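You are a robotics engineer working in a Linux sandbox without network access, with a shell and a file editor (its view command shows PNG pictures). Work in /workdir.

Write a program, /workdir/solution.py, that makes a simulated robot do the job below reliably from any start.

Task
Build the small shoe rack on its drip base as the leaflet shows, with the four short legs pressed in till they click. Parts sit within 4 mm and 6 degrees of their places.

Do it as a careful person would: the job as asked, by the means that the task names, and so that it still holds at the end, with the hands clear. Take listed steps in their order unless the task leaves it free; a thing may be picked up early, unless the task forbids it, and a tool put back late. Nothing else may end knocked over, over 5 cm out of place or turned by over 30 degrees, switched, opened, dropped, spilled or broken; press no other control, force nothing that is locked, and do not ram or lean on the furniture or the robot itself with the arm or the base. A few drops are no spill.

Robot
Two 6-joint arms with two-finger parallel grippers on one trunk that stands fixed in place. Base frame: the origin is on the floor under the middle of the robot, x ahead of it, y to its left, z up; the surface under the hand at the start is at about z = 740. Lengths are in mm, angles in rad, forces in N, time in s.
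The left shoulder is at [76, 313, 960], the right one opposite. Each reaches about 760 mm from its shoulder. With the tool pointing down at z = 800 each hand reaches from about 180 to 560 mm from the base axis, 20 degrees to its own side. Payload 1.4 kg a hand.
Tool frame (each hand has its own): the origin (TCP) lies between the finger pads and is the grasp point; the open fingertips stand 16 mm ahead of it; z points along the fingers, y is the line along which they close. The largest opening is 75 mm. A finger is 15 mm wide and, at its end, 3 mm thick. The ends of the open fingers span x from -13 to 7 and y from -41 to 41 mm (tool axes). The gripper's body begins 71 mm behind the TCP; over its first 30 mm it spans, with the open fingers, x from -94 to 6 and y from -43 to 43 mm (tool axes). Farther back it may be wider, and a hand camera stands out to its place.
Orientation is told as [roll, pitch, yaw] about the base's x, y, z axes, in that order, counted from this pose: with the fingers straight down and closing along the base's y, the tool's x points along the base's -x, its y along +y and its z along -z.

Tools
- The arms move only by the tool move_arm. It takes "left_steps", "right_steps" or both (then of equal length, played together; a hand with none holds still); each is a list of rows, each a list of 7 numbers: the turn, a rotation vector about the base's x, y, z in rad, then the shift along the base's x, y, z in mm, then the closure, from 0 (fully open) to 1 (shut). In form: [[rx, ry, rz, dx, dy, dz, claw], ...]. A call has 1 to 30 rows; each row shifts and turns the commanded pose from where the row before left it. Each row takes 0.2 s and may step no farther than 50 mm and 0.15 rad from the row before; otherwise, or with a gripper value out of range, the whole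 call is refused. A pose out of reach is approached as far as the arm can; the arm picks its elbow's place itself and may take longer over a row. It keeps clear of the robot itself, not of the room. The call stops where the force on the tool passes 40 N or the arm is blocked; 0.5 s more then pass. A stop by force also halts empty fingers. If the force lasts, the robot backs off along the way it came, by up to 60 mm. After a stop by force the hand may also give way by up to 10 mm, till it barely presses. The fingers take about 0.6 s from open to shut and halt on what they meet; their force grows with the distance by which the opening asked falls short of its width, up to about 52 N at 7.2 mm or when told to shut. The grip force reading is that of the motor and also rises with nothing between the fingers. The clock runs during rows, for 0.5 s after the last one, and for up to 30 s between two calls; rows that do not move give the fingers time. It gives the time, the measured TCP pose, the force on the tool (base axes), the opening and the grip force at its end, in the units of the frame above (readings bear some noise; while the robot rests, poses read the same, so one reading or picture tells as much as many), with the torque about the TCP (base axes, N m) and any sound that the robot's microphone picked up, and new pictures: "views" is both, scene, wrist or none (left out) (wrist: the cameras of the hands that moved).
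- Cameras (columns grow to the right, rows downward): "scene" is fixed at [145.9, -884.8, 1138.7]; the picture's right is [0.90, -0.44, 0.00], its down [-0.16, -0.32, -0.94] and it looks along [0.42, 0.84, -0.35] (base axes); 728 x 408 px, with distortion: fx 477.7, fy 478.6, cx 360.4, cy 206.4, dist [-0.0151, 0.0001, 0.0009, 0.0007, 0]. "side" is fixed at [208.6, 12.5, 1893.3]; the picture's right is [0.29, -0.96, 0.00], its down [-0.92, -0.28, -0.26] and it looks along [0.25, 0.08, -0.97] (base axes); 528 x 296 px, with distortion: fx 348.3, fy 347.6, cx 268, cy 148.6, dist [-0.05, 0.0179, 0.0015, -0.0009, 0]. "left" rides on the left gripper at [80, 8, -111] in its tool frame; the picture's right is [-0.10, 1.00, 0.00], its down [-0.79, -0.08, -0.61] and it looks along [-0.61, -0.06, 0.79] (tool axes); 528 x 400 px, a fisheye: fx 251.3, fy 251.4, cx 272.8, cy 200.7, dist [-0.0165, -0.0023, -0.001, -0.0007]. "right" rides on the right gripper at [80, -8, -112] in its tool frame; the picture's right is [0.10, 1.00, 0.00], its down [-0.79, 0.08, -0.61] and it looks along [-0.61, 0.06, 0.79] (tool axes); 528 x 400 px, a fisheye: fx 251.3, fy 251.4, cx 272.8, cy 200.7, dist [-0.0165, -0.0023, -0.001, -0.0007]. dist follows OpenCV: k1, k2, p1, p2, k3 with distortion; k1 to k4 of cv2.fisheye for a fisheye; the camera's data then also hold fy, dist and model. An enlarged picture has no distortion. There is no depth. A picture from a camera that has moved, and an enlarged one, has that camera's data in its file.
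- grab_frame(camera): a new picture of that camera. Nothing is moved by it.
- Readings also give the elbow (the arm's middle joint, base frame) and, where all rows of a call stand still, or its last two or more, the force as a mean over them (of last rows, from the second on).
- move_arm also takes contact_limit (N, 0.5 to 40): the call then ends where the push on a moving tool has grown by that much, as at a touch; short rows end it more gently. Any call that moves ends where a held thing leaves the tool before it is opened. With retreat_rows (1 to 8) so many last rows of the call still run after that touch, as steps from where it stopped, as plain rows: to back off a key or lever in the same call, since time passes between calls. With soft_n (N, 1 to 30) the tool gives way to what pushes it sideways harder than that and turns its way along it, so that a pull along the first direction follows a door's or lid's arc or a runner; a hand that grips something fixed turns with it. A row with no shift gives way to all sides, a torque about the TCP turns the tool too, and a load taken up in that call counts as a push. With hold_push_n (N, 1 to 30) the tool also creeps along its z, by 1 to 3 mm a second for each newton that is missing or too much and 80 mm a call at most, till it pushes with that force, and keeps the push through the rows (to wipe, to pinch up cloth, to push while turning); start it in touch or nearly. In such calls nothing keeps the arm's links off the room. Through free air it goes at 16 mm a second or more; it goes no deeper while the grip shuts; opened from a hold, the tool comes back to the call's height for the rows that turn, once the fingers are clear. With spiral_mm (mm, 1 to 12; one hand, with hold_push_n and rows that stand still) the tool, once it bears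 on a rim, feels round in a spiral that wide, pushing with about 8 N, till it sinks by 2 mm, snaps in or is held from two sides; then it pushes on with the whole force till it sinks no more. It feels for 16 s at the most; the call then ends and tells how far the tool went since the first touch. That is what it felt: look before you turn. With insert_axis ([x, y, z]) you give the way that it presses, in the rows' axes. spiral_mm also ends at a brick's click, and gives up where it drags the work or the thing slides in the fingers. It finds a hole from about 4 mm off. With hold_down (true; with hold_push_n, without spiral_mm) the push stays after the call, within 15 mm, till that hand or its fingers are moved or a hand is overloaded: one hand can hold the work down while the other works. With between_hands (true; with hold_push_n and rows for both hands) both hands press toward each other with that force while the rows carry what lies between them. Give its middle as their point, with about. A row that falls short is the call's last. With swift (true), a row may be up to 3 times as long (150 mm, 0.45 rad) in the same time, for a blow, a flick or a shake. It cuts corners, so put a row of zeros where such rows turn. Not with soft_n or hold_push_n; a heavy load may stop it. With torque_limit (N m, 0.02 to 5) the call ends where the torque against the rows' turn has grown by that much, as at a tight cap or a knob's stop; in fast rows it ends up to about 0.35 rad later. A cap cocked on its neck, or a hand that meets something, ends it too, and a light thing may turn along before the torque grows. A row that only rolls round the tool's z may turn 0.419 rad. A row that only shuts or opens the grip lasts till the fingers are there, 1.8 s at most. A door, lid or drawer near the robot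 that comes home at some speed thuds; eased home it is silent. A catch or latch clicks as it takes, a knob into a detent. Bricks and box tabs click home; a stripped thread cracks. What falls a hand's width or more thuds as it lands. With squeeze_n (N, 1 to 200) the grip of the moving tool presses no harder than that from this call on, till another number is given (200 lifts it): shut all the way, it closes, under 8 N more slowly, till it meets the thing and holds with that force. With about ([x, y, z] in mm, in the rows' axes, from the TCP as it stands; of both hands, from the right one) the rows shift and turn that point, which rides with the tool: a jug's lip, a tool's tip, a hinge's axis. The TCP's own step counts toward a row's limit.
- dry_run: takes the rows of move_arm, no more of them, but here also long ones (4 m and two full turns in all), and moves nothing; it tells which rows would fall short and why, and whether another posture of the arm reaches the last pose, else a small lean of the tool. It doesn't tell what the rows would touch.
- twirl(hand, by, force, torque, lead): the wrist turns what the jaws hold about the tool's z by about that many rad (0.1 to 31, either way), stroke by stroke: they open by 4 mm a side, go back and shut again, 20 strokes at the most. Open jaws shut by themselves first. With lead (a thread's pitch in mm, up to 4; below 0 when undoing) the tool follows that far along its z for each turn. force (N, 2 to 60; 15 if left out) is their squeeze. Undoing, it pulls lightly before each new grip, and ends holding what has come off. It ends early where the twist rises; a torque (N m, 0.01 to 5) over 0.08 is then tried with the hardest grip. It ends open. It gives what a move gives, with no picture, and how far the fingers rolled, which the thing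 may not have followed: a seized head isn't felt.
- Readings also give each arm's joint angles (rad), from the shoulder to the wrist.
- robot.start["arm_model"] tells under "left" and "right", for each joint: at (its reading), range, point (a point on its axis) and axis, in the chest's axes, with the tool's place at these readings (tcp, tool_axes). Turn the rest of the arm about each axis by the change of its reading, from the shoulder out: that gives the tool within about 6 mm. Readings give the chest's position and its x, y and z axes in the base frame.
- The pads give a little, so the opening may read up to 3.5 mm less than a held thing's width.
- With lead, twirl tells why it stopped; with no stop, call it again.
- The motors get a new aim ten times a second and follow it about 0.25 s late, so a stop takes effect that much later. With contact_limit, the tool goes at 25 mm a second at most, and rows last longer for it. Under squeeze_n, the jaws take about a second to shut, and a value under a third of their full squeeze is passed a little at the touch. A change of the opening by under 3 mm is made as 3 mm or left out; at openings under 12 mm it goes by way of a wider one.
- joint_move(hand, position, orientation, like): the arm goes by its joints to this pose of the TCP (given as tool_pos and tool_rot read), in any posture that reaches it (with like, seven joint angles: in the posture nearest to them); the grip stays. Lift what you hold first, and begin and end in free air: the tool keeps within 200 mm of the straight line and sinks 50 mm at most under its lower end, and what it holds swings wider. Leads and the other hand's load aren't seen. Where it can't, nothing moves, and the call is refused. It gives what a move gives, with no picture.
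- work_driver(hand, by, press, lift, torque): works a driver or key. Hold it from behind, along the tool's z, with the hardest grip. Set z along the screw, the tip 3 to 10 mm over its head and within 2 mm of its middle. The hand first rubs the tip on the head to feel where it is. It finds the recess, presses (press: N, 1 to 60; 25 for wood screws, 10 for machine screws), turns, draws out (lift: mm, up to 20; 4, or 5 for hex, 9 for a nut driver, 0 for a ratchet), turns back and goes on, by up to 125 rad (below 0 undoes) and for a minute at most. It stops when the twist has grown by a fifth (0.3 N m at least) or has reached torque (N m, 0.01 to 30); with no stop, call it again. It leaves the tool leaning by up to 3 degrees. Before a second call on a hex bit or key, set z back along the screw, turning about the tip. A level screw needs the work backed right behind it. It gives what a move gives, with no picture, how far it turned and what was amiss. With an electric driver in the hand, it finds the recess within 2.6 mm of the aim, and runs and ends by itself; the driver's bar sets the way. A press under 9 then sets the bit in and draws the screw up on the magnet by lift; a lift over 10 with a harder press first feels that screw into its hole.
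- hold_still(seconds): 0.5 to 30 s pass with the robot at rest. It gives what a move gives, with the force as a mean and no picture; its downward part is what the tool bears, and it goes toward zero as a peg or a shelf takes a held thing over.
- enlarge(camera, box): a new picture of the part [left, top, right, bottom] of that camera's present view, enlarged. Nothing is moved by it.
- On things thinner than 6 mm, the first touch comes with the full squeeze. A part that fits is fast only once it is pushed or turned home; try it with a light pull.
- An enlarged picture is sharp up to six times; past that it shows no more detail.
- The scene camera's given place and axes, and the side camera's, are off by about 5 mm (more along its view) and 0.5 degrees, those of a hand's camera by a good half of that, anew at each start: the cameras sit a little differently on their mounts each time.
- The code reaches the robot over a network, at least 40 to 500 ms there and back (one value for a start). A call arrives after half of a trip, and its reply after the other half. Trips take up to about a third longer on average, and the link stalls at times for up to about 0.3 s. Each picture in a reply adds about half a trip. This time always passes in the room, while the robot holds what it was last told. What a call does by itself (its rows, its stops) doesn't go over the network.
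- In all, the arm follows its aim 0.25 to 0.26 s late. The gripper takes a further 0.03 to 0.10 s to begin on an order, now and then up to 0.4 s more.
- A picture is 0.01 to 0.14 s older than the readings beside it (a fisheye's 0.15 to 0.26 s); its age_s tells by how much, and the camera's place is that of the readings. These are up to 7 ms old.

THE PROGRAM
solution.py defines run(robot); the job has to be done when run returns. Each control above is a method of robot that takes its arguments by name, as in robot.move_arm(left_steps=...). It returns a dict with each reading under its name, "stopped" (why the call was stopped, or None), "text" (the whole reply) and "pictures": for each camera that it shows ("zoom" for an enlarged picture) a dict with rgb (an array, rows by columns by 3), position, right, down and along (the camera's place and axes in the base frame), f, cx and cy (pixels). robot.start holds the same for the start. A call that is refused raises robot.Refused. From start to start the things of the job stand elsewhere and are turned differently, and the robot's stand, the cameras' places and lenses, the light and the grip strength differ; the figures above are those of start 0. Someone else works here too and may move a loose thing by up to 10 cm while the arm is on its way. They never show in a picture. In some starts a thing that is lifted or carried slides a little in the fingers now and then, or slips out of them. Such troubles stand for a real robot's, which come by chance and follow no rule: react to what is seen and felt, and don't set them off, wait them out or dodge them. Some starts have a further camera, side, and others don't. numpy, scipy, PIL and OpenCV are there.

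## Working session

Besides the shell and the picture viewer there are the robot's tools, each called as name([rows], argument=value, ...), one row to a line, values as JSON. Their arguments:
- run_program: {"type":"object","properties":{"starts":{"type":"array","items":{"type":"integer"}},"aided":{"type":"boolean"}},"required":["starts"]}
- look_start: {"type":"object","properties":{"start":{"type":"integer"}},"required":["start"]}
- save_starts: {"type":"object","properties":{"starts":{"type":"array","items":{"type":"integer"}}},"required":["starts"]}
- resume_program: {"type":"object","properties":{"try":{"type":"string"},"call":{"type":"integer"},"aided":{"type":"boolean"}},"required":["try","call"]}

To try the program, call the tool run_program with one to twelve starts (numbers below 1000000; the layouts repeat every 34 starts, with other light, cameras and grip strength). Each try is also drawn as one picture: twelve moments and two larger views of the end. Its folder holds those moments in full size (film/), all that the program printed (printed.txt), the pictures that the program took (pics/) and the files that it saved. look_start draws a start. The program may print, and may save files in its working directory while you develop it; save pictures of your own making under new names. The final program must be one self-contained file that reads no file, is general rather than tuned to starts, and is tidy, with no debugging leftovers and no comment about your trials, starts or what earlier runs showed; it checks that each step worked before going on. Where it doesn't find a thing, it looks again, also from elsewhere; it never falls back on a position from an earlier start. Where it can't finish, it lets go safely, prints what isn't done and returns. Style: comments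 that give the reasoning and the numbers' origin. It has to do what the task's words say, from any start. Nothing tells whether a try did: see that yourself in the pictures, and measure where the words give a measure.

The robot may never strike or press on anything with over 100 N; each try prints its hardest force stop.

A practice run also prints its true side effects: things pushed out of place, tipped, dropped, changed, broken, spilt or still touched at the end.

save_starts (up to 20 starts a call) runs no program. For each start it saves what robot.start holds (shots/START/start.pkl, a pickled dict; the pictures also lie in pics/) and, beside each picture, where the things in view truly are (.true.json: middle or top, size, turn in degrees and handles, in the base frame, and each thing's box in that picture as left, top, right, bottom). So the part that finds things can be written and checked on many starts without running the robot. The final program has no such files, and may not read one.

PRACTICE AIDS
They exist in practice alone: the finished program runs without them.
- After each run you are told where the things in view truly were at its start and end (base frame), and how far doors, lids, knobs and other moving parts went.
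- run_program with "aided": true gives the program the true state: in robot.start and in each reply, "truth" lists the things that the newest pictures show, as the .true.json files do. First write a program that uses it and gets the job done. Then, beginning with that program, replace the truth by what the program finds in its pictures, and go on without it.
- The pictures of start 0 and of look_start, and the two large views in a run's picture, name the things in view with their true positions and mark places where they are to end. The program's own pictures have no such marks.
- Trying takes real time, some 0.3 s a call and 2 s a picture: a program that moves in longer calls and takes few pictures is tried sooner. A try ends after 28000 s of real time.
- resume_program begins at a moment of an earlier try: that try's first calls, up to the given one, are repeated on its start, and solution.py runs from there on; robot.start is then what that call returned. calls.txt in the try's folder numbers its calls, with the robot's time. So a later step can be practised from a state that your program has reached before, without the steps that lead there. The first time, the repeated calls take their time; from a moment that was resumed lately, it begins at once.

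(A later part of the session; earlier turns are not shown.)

```bash
cd /workdir && sed -n '579,620p;980,998p' runs/024_start25/printed.txt | grep -v find | cut -c1-200
```

```text
== bar cost 0.9 left [ 0.  0. 27.] z[ 0.    0.34 -0.94] 
    [285] open l 36 -> 35.5 [1.0 -0.4 1.8 -0.1 0.0 0.0]
    [286] go l [280.6 114.5 807.0] err [2.0 0.3 -6.7 1.2 -2.0 -0.1] q [-0.69  0.22  2.33  0.31 -0.29 -1.02] t 649.1
  [288] look39 x2 l[2.2 0.9 -0.6 0.1 -0.3 -0.0] bar:0.79[-0.3 0.2 0.0 0.0 0.0 -0.2] base:0.79[0.6 0.0 0.0 0.0 0.0 -0.0] 1.6s
    [289] line l [280.9 114.3 767.0] err [5.7 -2.4 20.1 -0.3 -1.1 0.7] F [-4.  6. 28.] 
    [290] shake l [280.9 114.3 767.0] err [6.0 -2.3 19.9 -0.4 -0.7 1.4] F [-2.  8. 29.] ()
   [291] !! stopped in row 3 (left hand): the force on the tool passed its limit at 41 N (the readings are from after the stop); the commanded pose is now the measured one
TROUBLE the left arm was stopped: stopped in row 3 (left hand): the force on the tool passed its limit at 41 N (the readings are from after the stop); the commanded pose is now the measured one
    [293] line l [287.0 121.4 810.4] err [2.1 -2.9 -6.1 -0.3 -0.8 -0.5] F [-0. -0. -1.] 
CHECKPOINT call 294 t 661.8 pics 78 cpu 65
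== bar cost 0.9 left [ 0.  0. 27.] z[ 0.    0.34 -0.94] 
    [294] open l 36 -> 35.5 [0.0 0.0 0.0 0.0 0.0 0.0]
    [295] go l [280.9 114.3 807.0] err [4.1 -2.4 -0.4 -0.4 -1.1 -0.0] q [-0.67  0.21  2.31  0.34 -0.33 -1.03] t 663.3
  [296] look40 x1 l[0.3 0.7 0.1 -0.2 0.1 0.1] bar:0.81[-0.5 0.3 0.0 0.0 0.0 0.6] base:0.82[0.0 0.2 0.0 0.0 0.0 0.0] 0.6s
    [297] line l [281.4 113.9 767.0] err [-1.4 0.7 -2.4 0.2 0.1 -0.3] F [0. 0. 2.] 
    [298] shake l [281.4 113.9 767.0] err [0.5 -0.6 0.2 0.1 -0.1 0.2] F [-1.  1.  1.] ()
    [299] open l 0 -> 21.4 [-0.0 0.3 0.1 0.0 0.1 -0.0]
    [300] line l [281.9 113.6 803.4] err [-0.8 2.2 0.2 -0.1 -0.0 0.1] F [ 1. -0. -2.] 
    [301] go l [442.4 147.5 849.4] err [-3.0 1.2 -0.4 1.0 1.3 -0.2] q [-0.41  0.48  1.72  0.56  0.09  0.28] t 678.7
    [302] shake l [442.4 147.5 849.4] err [-0.8 1.3 -1.3 0.4 0.5 -0.1] F [-0.  0. -2.] ()
    [302] open r 0 -> 0.0 [0.0 0.0 0.0 0.0 0.0 0.0]
    [303] go r [434.7 15.0 864.4] err [3.2 -0.4 -3.6 0.8 0.3 1.3] q [ 0.36  0.82  1.96 -0.58  0.92 -1.68] t 686.8
  [306] look41 x3 l[0.8 -0.3 2.7 -0.1 -0.0 0.1] r[-1.0 -0.6 0.0 -0.0 0.3 0.3] leg:0.73[0.2 -0.2 0.2 0.3 -0.2 0.0] leg:0.88[0.2 -0.2 0.0 0.0 -0.3 0.0] base:0.74[0.3 -0.1 0.0 0.0 0.0 0.0] held 0.69[-0.3
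    * bar [-1.6 -1.1 33.4] [-1.3 -1.1 32. ] -> [-1.7  0.1 35.8] [-1.3  0.1 34.4]
    [307] line l [442.0 147.4 843.6] err [-0.1 -0.5 1.3 -0.0 0.1 0.0] F [-0.  0.  0.] 
    [308] line l [442.0 147.4 826.6] err [0.3 -0.4 6.1 -0.2 -0.0 0.1] F [-2.  0.  3.] 
    [309] shake l [442.0 147.4 829.7] err [-1.2 0.7 -7.0 0.2 0.3 -0.0] F [ 2. -0. -1.] ((0, 0, -3),)
    [310] shake l [442.0 147.4 819.7] err [-1.3 0.6 -4.2 0.2 0.2 0.1] F [-0.  0.  2.] ((0, 0, -5),)
    [311] shake l [442.0 147.4 815.6] err [-1.2 0.6 -1.0 -0.0 0.1 0.0] F [-1.  1.  6.] ((0, 0, -7),)
    * in [-0.6 -1.3 -0.9] [-0.6 -1.3 -1.2]
    [313] open l 36 -> 35.5 [0.3 3.4 -0.3 0.7 -0.1 0.0]
    [314] line l [434.7 151.5 855.3] err [1.4 -0.2 0.8 -0.0 -0.6 -0.0] F [ 0. -0. -1.] 
  [317] look42 x3 l[-0.2 0.3 -0.8 -0.1 0.1 -0.0] r[1.0 0.6 -0.0 0.0 -0.3 -0.3] bar:0.69[0.5 -0.1 0.2 0.2 0.1 -0.0] base:0.73[-0.1 0.1 0.0 0.0 0.0 0.1] 1.2s
    * PLACED bar 0.69 [ 0.3  0.2 -0.1] [0.5 0.2 0.5]
CHECKPOINT call 317 t 708.7 pics 85 cpu 70
== turn bar cost 8.1 right [ 0. 20. 27.] z[ 0.    0.17 -0.98] -> [ 255. -150.] -150
    [614] open r 36 -> 35.9 [-2.3 1.4 -0.8 0.3 0.1 -0.3]
    [616] go r [218.8 169.8 822.1] err [2.7 -3.3 4.7 -0.7 0.0 -0.6] q [1.23 1.08 0.78 1.13 0.04 0.31] t 1408.3
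  [618] look79 x2 r[0.7 -0.5 -6.6 -0.9 -0.4 -0.2] bar:0.79[-4.1 2.2 0.0 0.0 0.0 -0.7] base:0.81[-0.7 -0.5 0.0 0.0 0.0 -0.1] 1.4s
    [619] line r [215.9 182.0 767.0] err [1.1 3.6 2.7 0.6 -0.2 -0.1] F [-0. -3.  0.] 
    [620] shake r [215.9 182.0 767.0] err [0.9 -0.2 1.2 -0.2 0.0 -0.1] F [-2. -4.  1.] ()
    [621] open r 0 -> 21.4 [-0.3 0.3 0.2 -0.0 0.0 0.0]
    [622] line r [216.5 182.1 804.4] err [0.4 -1.1 -7.2 -0.2 0.1 0.1] F [ 1.  1. -2.] 
    [624] go r [265.3 -167.5 804.4] err [-1.7 -2.5 -7.7 1.0 -0.2 -0.2] q [ 0.48  0.19  2.41  0.54 -0.16 -1.48] t 1429.8
  [625] look80 x1 r[0.2 2.1 -1.1 0.3 -1.7 -0.3] base:0.75[-0.1 -0.2 0.0 0.0 0.0 0.1] held 0.83[-0.7 0.1 -0.2 0.0 -0.3 0.6] 0.5s
   [626] !! the right forearm leant on something, up to 12 N
   [627] !! the right forearm leant on something, up to 12 N
TROUBLE the right arm fell short
   [628] !! the right forearm leant on something, up to 4 N
    [630] line r [298.7 -144.5 815.8] err [0.8 -0.6 -1.0 0.6 -0.6 0.0] F [-0.  0. -1.] 
CHECKPOINT call 630 t 1438.2 pics 165 cpu 127
```

```bash
cd /workdir; wc -l src/*; cat tmp/bench.out | tail -40; cat src/a_geom.py src/b_shapes.py
```

```text
   176 src/a_geom.py
   295 src/b_shapes.py
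   454 src/c_vision.py
   216 src/d_arm.py
   217 src/e_plan.py
   425 src/f_scene.py
   379 src/g_job.py
  2162 total
import itertools
import cv2
import numpy as np
from scipy.sparse.csgraph import dijkstra
from scipy.spatial import ConvexHull
from scipy.spatial.distance import cdist
from scipy.spatial.transform import Rotation

# ------------------------------------------------------------------------------------------------
# Poses: 4 x 4 matrices, in mm and rad. A twist is a small change: [shift, turn] in a thing's axes.
# ------------------------------------------------------------------------------------------------
DEG = np.pi / 180
EX, EY, EZ = np.eye(3)
DOWN = np.diag([-1.0, 1.0, -1.0])  # the tool's axes with the fingers straight down
TABLE = 740.0                      # height of the table top, from the robot's description


def rot_x(a):
    return np.array([[1, 0, 0], [0, np.cos(a), -np.sin(a)], [0, np.sin(a), np.cos(a)]])


def rot_y(a):
    return np.array([[np.cos(a), 0, np.sin(a)], [0, 1, 0], [-np.sin(a), 0, np.cos(a)]])


def rot_z(a):
    return np.array([[np.cos(a), -np.sin(a), 0], [np.sin(a), np.cos(a), 0], [0, 0, 1]])


def turn(vector):
    return Rotation.from_rotvec(np.array(vector, float)).as_matrix()


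def turn_vector(R):
    return Rotation.from_matrix(R).as_rotvec()


def pose(R=None, p=None):
    T = np.eye(4)
    if R is not None:
        T[:3, :3] = R
    if p is not None:
        T[:3, 3] = p
    return T


def shift(x, y, z):
    return pose(p=[x, y, z])


def on_table(x, y, yaw):
    return pose(rot_z(yaw), [x, y, TABLE])


def inv(T):
    return pose(T[:3, :3].T, -T[:3, :3].T @ T[:3, 3])


def apply(T, points):
    return np.asarray(points, float) @ T[:3, :3].T + T[:3, 3]


def twist(v):
    return pose(turn(v[3:]), v[:3])


def untwist(T):
    return np.r_[T[:3, 3], turn_vector(T[:3, :3])]


def moved(T, v):
    """Poses shifted by v[:3] and turned by v[3:] about their own origins, both in the robot's axes."""
    T = T.copy()
    T[..., :3, :3] = turn(v[..., 3:]) @ T[..., :3, :3]
    T[..., :3, 3] += v[..., :3]
    return T


def way(A, B):
    """The v for which moved(A, v) is B."""
    return np.r_[B[:3, 3] - A[:3, 3], turn_vector(B[:3, :3] @ A[:3, :3].T)]


def raised(T, height):
    return shift(0, 0, height) @ T


def norm(v):
    return np.sqrt(np.einsum("...i,...i", v, v))


def unit(v):
    v = np.asarray(v, float)
    return v / (norm(v)[..., None] + 1e-12)


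def yaw_of(T):
    return np.arctan2(T[1, 0], T[0, 0])


def wrap(a, period=2 * np.pi):
    return (a + period / 2) % period - period / 2


def spread(x, y, z, rx, ry, rz):
    """Standard deviations of a twist, given in mm and degrees. A zero holds that part fixed."""
    return np.array([x, y, z, rx * DEG, ry * DEG, rz * DEG])


def aim(yaw, tilt, roll=0.0):
    """Tool axes: the fingers lean by tilt toward the heading yaw, and by roll across it."""
    return rot_z(yaw) @ rot_y(-tilt) @ rot_x(roll) @ DOWN


# ------------------------------------------------------------------------------------------------
# The arm. Link lengths and ranges are those of robot.start["arm_model"]. Joint order here: yaw,
# shoulder, elbow, wrist pitch, wrist yaw, roll, with the same signs on both arms.
# ------------------------------------------------------------------------------------------------
SIDE = {"left": 1, "right": -1}
UPPER_ARM, FOREARM, FOREARM_RISE = 264.0, np.hypot(245, 60), np.arctan2(60, 245)
JOINT_AXES = 2, 1, 1, 1, 0, 2
JOINT_LOW = np.array([-2.58, -1.536, FOREARM_RISE + 0.25, -1.536, -1.536, -2.059])  # elbow kept bent
JOINT_HIGH = np.array([2.58, 2.059, 3.054, 1.536, 1.536, 2.059])


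def arm_foot(side):
    return np.array([60.0, 300.0 * SIDE[side], 960.0])


def arm_frames(q, side):
    """Frames of the six joints and, last, of the tool, for one set of joint angles or a stack."""
    places = arm_foot(side), [20, 0, 0], [0, 0, UPPER_ARM], [245, 0, 60], [0, 0, -74], [0, 0, 0]
    angles, links = q - np.array([0, 0, 1, 1, 0, 0]) * np.pi / 2, []
    for k, (place, axis) in enumerate(zip(places, JOINT_AXES)):
        link, i, j = np.tile(shift(*place), angles.shape[:-1] + (1, 1)), (axis + 1) % 3, (axis + 2) % 3
        link[..., i, i] = link[..., j, j] = np.cos(angles[..., k])
        link[..., j, i], link[..., i, j] = np.sin(angles[..., k]), -np.sin(angles[..., k])
        links.append(link)
    return list(itertools.accumulate(links + [pose(DOWN, [-44, 0, -166.3])], np.matmul))


def jacobian(frames):
    """The tool's shift and turn (rows) for one rad of each joint (columns)."""
    axes = np.stack([F[..., :3, k] for F, k in zip(frames, JOINT_AXES)], -1)
    levers = np.stack([frames[-1][..., :3, 3] - F[..., :3, 3] for F in frames[:6]], -1)
    return np.concatenate([np.cross(axes, levers, axis=-2), axes], -2)


def forward(q, side):
    return arm_frames(q, side)[-1]


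def inverse(T, side):
    """Joint angles for one tool pose or a stack of them. Out of reach, the elbow comes out straight."""
    x, z = T[..., :3, 0], T[..., :3, 2]
    wrist = T[..., :3, 3] - 166.3 * z - 44 * x - arm_foot(side)
    yaw = np.arctan2(wrist[..., 1], wrist[..., 0])
    c, s = np.cos(yaw), np.sin(yaw)
    z_out, z_across = c * z[..., 0] + s * z[..., 1], c * z[..., 1] - s * z[..., 0]
    x_out, x_across = c * x[..., 0] + s * x[..., 1], c * x[..., 1] - s * x[..., 0]
    wrist_yaw = np.arcsin(np.clip(z_across, -1, 1))
    pitch = np.arctan2(-z_out, -z[..., 2])
    cp, sp = np.cos(pitch), np.sin(pitch)
    roll = np.arctan2(-np.cos(wrist_yaw) * x_across - np.sin(wrist_yaw) * (sp * x_out + cp * x[..., 2]),
                      sp * x[..., 2] - cp * x_out)
    out, up = np.hypot(wrist[..., 0], wrist[..., 1]) - 20 + 74 * sp, wrist[..., 2] + 74 * cp
    bend = np.arccos(np.clip((out**2 + up**2 - UPPER_ARM**2 - FOREARM**2) / (2 * UPPER_ARM * FOREARM), -1, 1))
    shoulder = np.arctan2(out, up) - np.arctan2(FOREARM * np.sin(bend), UPPER_ARM + FOREARM * np.cos(bend))
    elbow = bend + FOREARM_RISE
    return np.stack([yaw, shoulder, elbow, pitch + np.pi - shoulder - elbow, wrist_yaw, roll], -1)


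def read_pose(reply, side):
    roll, pitch, yaw = reply[side + "_tool_rot"]
    return pose(rot_z(yaw) @ rot_y(pitch) @ rot_x(roll) @ DOWN, reply[side + "_tool_pos"])


# ------------------------------------------------------------------------------------------------
# Shapes. Overall sizes are the parts' stated ones; the details were measured in enlarged pictures.
# ------------------------------------------------------------------------------------------------
SOCKET_X, SOCKET_Y = 155.0, 70.0   # sockets of the base, from its middle; bars and handles span 2 x 70
BOSS_TOP = 28.0
LEG, POST, PEG_R = 60.0, 130.0, 6.0
BAR_HEIGHT, POCKET_FLOOR, POCKET_PITCH = 44.0, 24.0, 40.0
ROD, ROD_R, ROD_PITCH = 317.0, 5.0, 38.0
HOOP_TOP, HOOP_R, HOOP_BEND, HOOP_PEG = 67.0, 7.3, 20.0, 24.0
HOLDER_TOP, HOLDER_FLOOR = 22.0, 6.0
HOLDER_ROWS = {"leg": -90.0, "post": 90.0, "handle": (-35.0, 30.0)}


def pierces(low, high, rays, reach):
    """Whether rays from the origin enter the boxes from low to high within that reach."""
    enter = 0
    for k in range(3):
        a, b = low[..., k] / rays[..., k], high[..., k] / rays[..., k]
        enter, reach = np.maximum(enter, np.minimum(a, b)), np.minimum(reach, np.maximum(a, b))
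    return enter < reach


class Shape:
    """A thing as sample points on its edges (to fit pictures) and as solids (to hide and to hit).

    A sample holds: place, direction of the edge, radius (0 for a sharp edge; else the place lies on
    the axis of a tube and the sign picks one of its two outlines), length in mm, weight.
    """

    def __init__(self):
        self.edges, self.tubes, self.boxes = np.zeros((0, 9)), np.zeros((0, 7)), np.zeros((0, 2, 3))

    def _add(self, places, directions, radius, length, weight):
        n = len(places)
        rows = np.c_[places, np.broadcast_to(directions, (n, 3)), np.tile([radius, length, weight], (n, 1))]
        self.edges = np.r_[self.edges, rows]

    def line(self, a, b, n, weight=1.0, radius=0.0):
        a, b = np.array(a, float), np.array(b, float)
        self._add(a + np.outer((np.arange(n) + 0.5) / n, b - a), unit(b - a), radius, norm(b - a) / n, weight)

    def ring(self, middle, radius, n, weight=1.0, axes=(EX, EY)):
        t = np.arange(n) * 2 * np.pi / n
        self._add(np.array(middle) + radius * np.c_[np.cos(t), np.sin(t)] @ axes,
                  np.c_[-np.sin(t), np.cos(t)] @ axes, 0, 2 * np.pi * radius / n, weight)

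    def tube(self, a, b, radius, n, weight=1.0, short=0.0):
        """The solid ends `short` before b, so that it doesn't hide the mouth of a socket there."""
        for sign in (1, -1):
            self.line(a, b, n, weight, sign * radius)
        self.tubes = np.r_[self.tubes, [np.r_[a, b - short * unit(np.subtract(b, a)), radius]]]

    def box(self, a, b):
        self.boxes = np.r_[self.boxes, [[np.minimum(a, b), np.maximum(a, b)]]]

    def finish(self, balls=()):
        """Adds the bounds, and balls (x, y, z, radius) that stand for the thing while it is carried."""
        ends = self.tubes[:, :6].reshape(-1, 2, 3)
        pad = self.tubes[:, None, 6:] * np.sqrt(1 - unit(ends[:, 1:] - ends[:, :1]) ** 2)
        corners = np.r_[ends - pad, ends + pad, self.boxes].reshape(-1, 3)
        self.low, self.high = corners.min(0), corners.max(0)
        self.balls = np.array([np.r_[a + (b - a) * along / norm(b - a), r] for (a, b), r in zip(ends, self.tubes[:, 6])
                               for along in np.linspace(min(r, norm(b - a) / 2), max(norm(b - a) - r, norm(b - a) / 2),
                                                        1 + int(norm(b - a) / 12))] + list(balls))
        return self

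    def outline(self, eye):
        """The samples' places as seen from eye: a tube's outline depends on the line of sight."""
        place, along, radius = self.edges[:, :3], self.edges[:, 3:6], self.edges[:, 6:7]
        out = eye - place
        out -= along * (out * along).sum(1, keepdims=True)
        sine = np.minimum(abs(radius) / (norm(out)[:, None] + 1e-9), 1)
        out = unit(out)
        return place + abs(radius) * sine * out + radius * np.sqrt(1 - sine**2) * np.cross(along, out)

    def hides(self, eye, points, skin=0.3):
        """Which points lie behind the solids, shrunk by skin so that they don't hide their own edges."""
        hidden = np.zeros(len(points), bool)
        reach, rays = norm(points - eye) - 0.8, unit(points - eye) + 1e-9
        near = pierces(self.low - eye, self.high - eye, rays, reach)
        if not near.any():
            return hidden
        reach, rays = reach[near, None], rays[near]
        hit = pierces(self.boxes[:, 0] + skin - eye, self.boxes[:, 1] - skin - eye, rays[:, None], reach).any(1)
        axis, start = self.tubes[:, 3:6] - self.tubes[:, :3], eye - self.tubes[:, :3]
        length, axis = norm(axis), unit(axis)
        height, slope = (start * axis).sum(1), rays @ axis.T
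        A, B = 1 - slope**2 + 1e-9, rays @ start.T - height * slope
        root = B * B - A * ((start**2).sum(1) - height**2 - (self.tubes[:, 6] - skin) ** 2)
        root = np.sqrt(np.maximum(root, 0))
        a, b = (skin - height) / slope, (length - skin - height) / slope
        enter, leave = np.maximum((-B - root) / A, np.minimum(a, b)), np.minimum((root - B) / A, np.maximum(a, b))
        hidden[near] = hit | (np.maximum(enter, 0) < np.minimum(leave, reach)).any(1)
        return hidden

    def distance(self, points):
        """Distance of each point from the solids; below zero inside."""
        q = np.maximum(self.boxes[:, 0] - points[:, None], points[:, None] - self.boxes[:, 1])
        to_boxes = norm(np.maximum(q, 0)) + np.minimum(q.max(2), 0)
        axis, start = self.tubes[:, 3:6] - self.tubes[:, :3], points[:, None] - self.tubes[:, :3]
        length, height = norm(axis), (start * unit(axis)).sum(2)
        out = np.sqrt(np.maximum((start**2).sum(2) - height**2, 0)) - self.tubes[:, 6]
        over = np.maximum(-height, height - length)
        to_tubes = np.hypot(np.maximum(out, 0), np.maximum(over, 0)) + np.minimum(np.maximum(out, over), 0)
        return np.c_[to_boxes, to_tubes].min(1)


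def base_shape(rim=14.0, wall=5.0, floor=8.0, inset=0.4, boss=12.0, hole=6.3, cone=7.9, sink=1.2):
    """Origin under the middle, x along the long side."""
    s, X, Y = Shape(), 180 - inset, 95 - inset
    s.box([-X, -Y, 0], [X, Y, floor])
    for k in (-1, 1):
        s.box([-X, k * Y, 0], [X, k * (Y - wall), rim - 1])
        s.box([k * X, -Y, 0], [k * (X - wall), Y, rim - 1])
        for d, z, weight in ((0, inset, 1), (0, rim, 1), (wall, rim, 0.3)):
            s.line([d - X, k * (Y - d), z], [X - d, k * (Y - d), z], 44, weight)
            s.line([k * (X - d), d - Y, z], [k * (X - d), Y - d, z], 26, weight)
        for y in (-SOCKET_Y, SOCKET_Y):
            x = k * SOCKET_X
            s.tube([x, y, floor], [x, y, BOSS_TOP], boss, 5, 0.6, short=3)
            s.ring([x, y, BOSS_TOP], boss, 20, 0.8)
            s.ring([x, y, BOSS_TOP], cone, 14, 0.3)
            s.ring([x, y, BOSS_TOP - sink], hole, 14)
    return s.finish()


def bar_shape(tube=11.0, half=11.0, end=62.0, under=12.3, teeth=36.5, wall_top=35.0, wall=-5.7, gap=5.4,
              hole=6.6, sink=2.8, cone=9.3):
    """Origin under the middle, y along the bar; the three pockets open toward +x."""
    s, floor = Shape(), POCKET_FLOOR
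    for y in (-SOCKET_Y, SOCKET_Y):
        s.tube([0, y, 0], [0, y, BAR_HEIGHT], tube, 12, short=4)
        s.ring([0, y, 0], tube, 20)
        s.ring([0, y, BAR_HEIGHT], tube, 20)
        s.ring([0, y, BAR_HEIGHT], cone, 14, 0.2)
        s.ring([0, y, BAR_HEIGHT - sink], hole, 14, 0.8)
    s.box([-half, -end, under], [half, end, floor])
    s.box([-half, -end, floor], [wall, end, wall_top])
    for x, z in ((half, under), (-half, under), (-half, wall_top)):
        s.line([x, -end, z], [x, end, z], 26)
    sides = [-end]
    for y in (-POCKET_PITCH, 0, POCKET_PITCH):
        sides += [y - gap, y + gap]
        for x, z in ((half, floor), (wall, wall_top)):
            s.line([x, y - gap, z], [x, y + gap, z], 3, 0.6)
        for k in (-gap, gap):
            s.line([half, y + k, floor], [half, y + k, teeth - 2], 3, 0.5)
            s.line([half, y + k, teeth - 2], [wall, y + k, teeth - 2], 4, 0.5)
    sides.append(end)
    for a, b in zip(sides[::2], sides[1::2]):  # the teeth between the pockets, with 2 mm chamfers
        s.box([wall, a, floor], [half, b, teeth - 2])
        s.box([wall, a + 2, floor], [half, b - 2, teeth])
        s.line([half, a + 2, teeth], [half, b - 2, teeth], 5)
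    return s.finish([[0, y, floor, 13] for y in np.linspace(-52, 52, 9)])


def peg_shape(length):
    """A leg or a post: origin at the lower end, z along it. Its ends have 1 mm chamfers."""
    s = Shape()
    s.tube([0, 0, 0.5], [0, 0, length - 0.5], PEG_R, int(length / 3))
    for z in (0.5, length - 0.5):
        s.ring([0, 0, z], PEG_R - 0.1, 16, 2)
    return s.finish()


def rod_shape():
    """Origin in the middle, y along it."""
    s = Shape()
    s.tube([0, -ROD / 2, 0], [0, ROD / 2, 0], ROD_R, 50)
    for k in (-1, 1):
        s.ring([0, k * (ROD / 2 - 0.4), 0], ROD_R - 0.1, 18, 3, axes=(EX, EZ))
    return s.finish()


def handle_shape():
    """Origin midway between the lower ends of its two pegs, y along the grip."""
    s, t = Shape(), np.linspace(0, np.pi / 2, 7)
    for k in (-1, 1):
        y = k * SOCKET_Y
        s.tube([0, y, 0.5], [0, y, HOOP_PEG], PEG_R, 8)
        s.ring([0, y, 0.5], PEG_R - 0.1, 14)
        s.ring([0, y, HOOP_PEG], HOOP_R, 10, 0.3)
        s.tube([0, y, HOOP_PEG], [0, y, HOOP_TOP - HOOP_BEND], HOOP_R, 7)
        bend = np.c_[0 * t, y - k * HOOP_BEND * (1 - np.cos(t)), HOOP_TOP - HOOP_BEND * (1 - np.sin(t))]
        for a, b in zip(bend, bend[1:]):
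            s.tube(a, b, HOOP_R, 1)
    s.tube([0, HOOP_BEND - SOCKET_Y, HOOP_TOP], [0, SOCKET_Y - HOOP_BEND, HOOP_TOP], HOOP_R, 24)
    return s.finish()


def holder_shape(X=115.0, Y=95.0):
    """The wooden block with legs, handles and posts. Origin under the middle, +x toward the posts."""
    s = Shape()
    s.box([-X, -Y, 0], [X, Y, HOLDER_TOP])
    for k in (-1, 1):
        for z, weight in ((0, 0.4), (HOLDER_TOP, 0.8)):
            s.line([-X, k * Y, z], [X, k * Y, z], 30, weight)
            s.line([k * X, -Y, z], [k * X, Y, z], 26, weight)
    return s.finish()


def card_shape(left=310.3, right=-109.7, low=-46.0, high=256.0, w=64.8, h=34.0):
    """The leaflet's A3 card, facing -x. The origin is the middle of its dark picture, 2 w wide and 2 h high."""
    s = Shape()
    s.box([0, right, low], [10, left, high])
    for y, z, n in (((left, right), (low, high), 30), ((w, -w), (-h, h), 14)):
        for k in (0, 1):
            s.line([0, y[k], z[0]], [0, y[k], z[1]], n, 0.6)
            s.line([0, y[0], z[k]], [0, y[1], z[k]], n, 0.6)
    return s.finish()


def block_shape(*boxes):
    """Room that the hands keep out of; it has no edges to fit."""
    s = Shape()
    for low, high in boxes:
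        s.box(low, high)
    return s.finish()


# One finger as cross-sections in the tool's axes: z, least x, most x, thickness from the pad outward.
FINGER = np.array([[16.5, -1.8, 5.2, 3.45], [0, -17.5, 5.5, 6.2], [-11, -24.1, 6, 7.7], [-20, -29.7, 6, 11.35],
                   [-40, -43.4, 6, 19.7], [-55, -68, 6, 25.5], [-63, -88, 6, 28]])
# The camera in the tool's axes, as the start's pictures report it.
MOUNT = {"left": pose(turn([-0.4965, -0.5477, 1.6016]), [80.0, 7.8, -111.8]),
         "right": pose(turn([-0.5336, -0.4839, 1.4154]), [80.0, -7.8, -111.8])}


def finger_sections(z):
    return [np.interp(-z, -FINGER[:, 0], FINGER[:, k]) for k in (1, 2, 3)]


class HandShape(Shape):
    """The gripper at a given opening, in the tool's axes. Its edges are the fingers' outlines."""

    def __init__(self, opening):
        super().__init__()
        self.half = opening / 2
        for k in (-1, 1):
            z, back, front, thick = FINGER[:5].T
            outer, inner = np.c_[front, k * (self.half + thick), z], np.c_[back, k * self.half + 0 * z, z]
            for chain in (outer, inner):
                for a, b in zip(chain, chain[1:]):
                    self.line(a, b, int(norm(b - a) / 2))
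            self.line(outer[0], outer[0] * [1, 0, 1] + [0, k * self.half, 0], 4, 3)

    def hides(self, eye, points, skin=1.5):
        """Rays are tried against the cross-sections, grown by skin, and against the body behind them."""
        z = np.r_[np.arange(17.5, -62, -3.5), -64, -72, -82, -94, -104]
        back, front, thick = finger_sections(z)
        share = (z - eye[2]) / (points[:, 2:] - eye[2] + 1e-9)
        x, y = eye[0] + share * (points[:, :1] - eye[0]), abs(eye[1] + share * (points[:, 1:2] - eye[1]))
        finger = (x > back - skin) & (y > self.half - skin) & (y < self.half + thick + skin)
        body = (z < -63) & (x > -96) & (y < max(self.half + 30, 48))
        return ((finger | body) & (x < front + skin) & (share > 0) & (share < 1)).any(1)


class Balls:
    """An arm as the other arm's camera sees it."""

    def __init__(self, balls):
        self.middles, self.radii = balls[:, :3], balls[:, 3] + 2.5  # closes the gaps between the balls

    def hides(self, eye, points):
        along = unit(points - eye) @ (self.middles - eye).T
        beside = ((self.middles - eye) ** 2).sum(1) - along**2
        return ((beside < self.radii**2) & (along > 0) & (along < norm(points - eye)[:, None] + self.radii)).any(1)


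def hand_balls(opening):
    """The fingers, the gripper's body, the camera on its stick and the wrist as balls: x, y, z, radius."""
    balls = []
    for z in (13.5, 8, 2, -5, -13, -22, -33, -45, -56):
        back, front, thick = finger_sections(z)
        r = max(thick / 2, 3.0)
        for x in np.linspace(back + r, front - r, 2 if z > 0 else 3):
            balls += [[x, k * (opening + thick) / 2, z, r] for k in (-1, 1)]
    balls += [[-78, k * (opening / 2 + 14), -60, 13] for k in (-1, 1)]
    balls += [[x, y, -80, 19] for x in (-78, -44, -10) for y in (-32, 0, 32)]
    balls += [[x, 0, -122, 8] for x in (10, 30, 50, 66)] + [[87, k * 5, -120, 18] for k in (-1, 1)]
    return np.array(balls + [[-44, 0, -122, 38], [-44, 0, -166, 44]], float)


UPPER_ARM_BALLS = np.array([[0, 0, 0, 55], [0, 0, 70, 42], [0, 0, 130, 42], [0, 0, 195, 42]], float)
FOREARM_BALLS = np.array([[0, 0, 0, 52], [60, 0, 55, 42], [120, 0, 60, 40], [180, 0, 60, 40], [245, 0, 60, 50]], float)
WRIST_BALLS = np.array([[46, 0, -74, 38], [78, 0, -74, 39], [42, 0, -30, 36]], float)  # the motor that stands out there
LINKS = len(UPPER_ARM_BALLS) + len(FOREARM_BALLS) + len(WRIST_BALLS)
SHAPES = {"base": base_shape(), "bar": bar_shape(), "leg": peg_shape(LEG), "post": peg_shape(POST),
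          "rod": rod_shape(), "handle": handle_shape(), "holder": holder_shape(), "card": card_shape(),
          "leaflet": block_shape(([-20, -110, 0], [185, 310, 5])),  # the foot on which the card leans back
          # the rods' rest: two notched cross-bars on a spine, with y along the rods
          "rest": block_shape(([-116, 98, 0], [116, 122, 19]), ([-116, -122, 0], [116, -98, 19]),
                              ([-12, -110, 0], [12, 110, 8]))}
WIDTH = {"base": 24.0, "bar": 22.0, "leg": 12.0, "post": 12.0, "rod": 10.0, "handle": 14.6}  # where they are gripped
```

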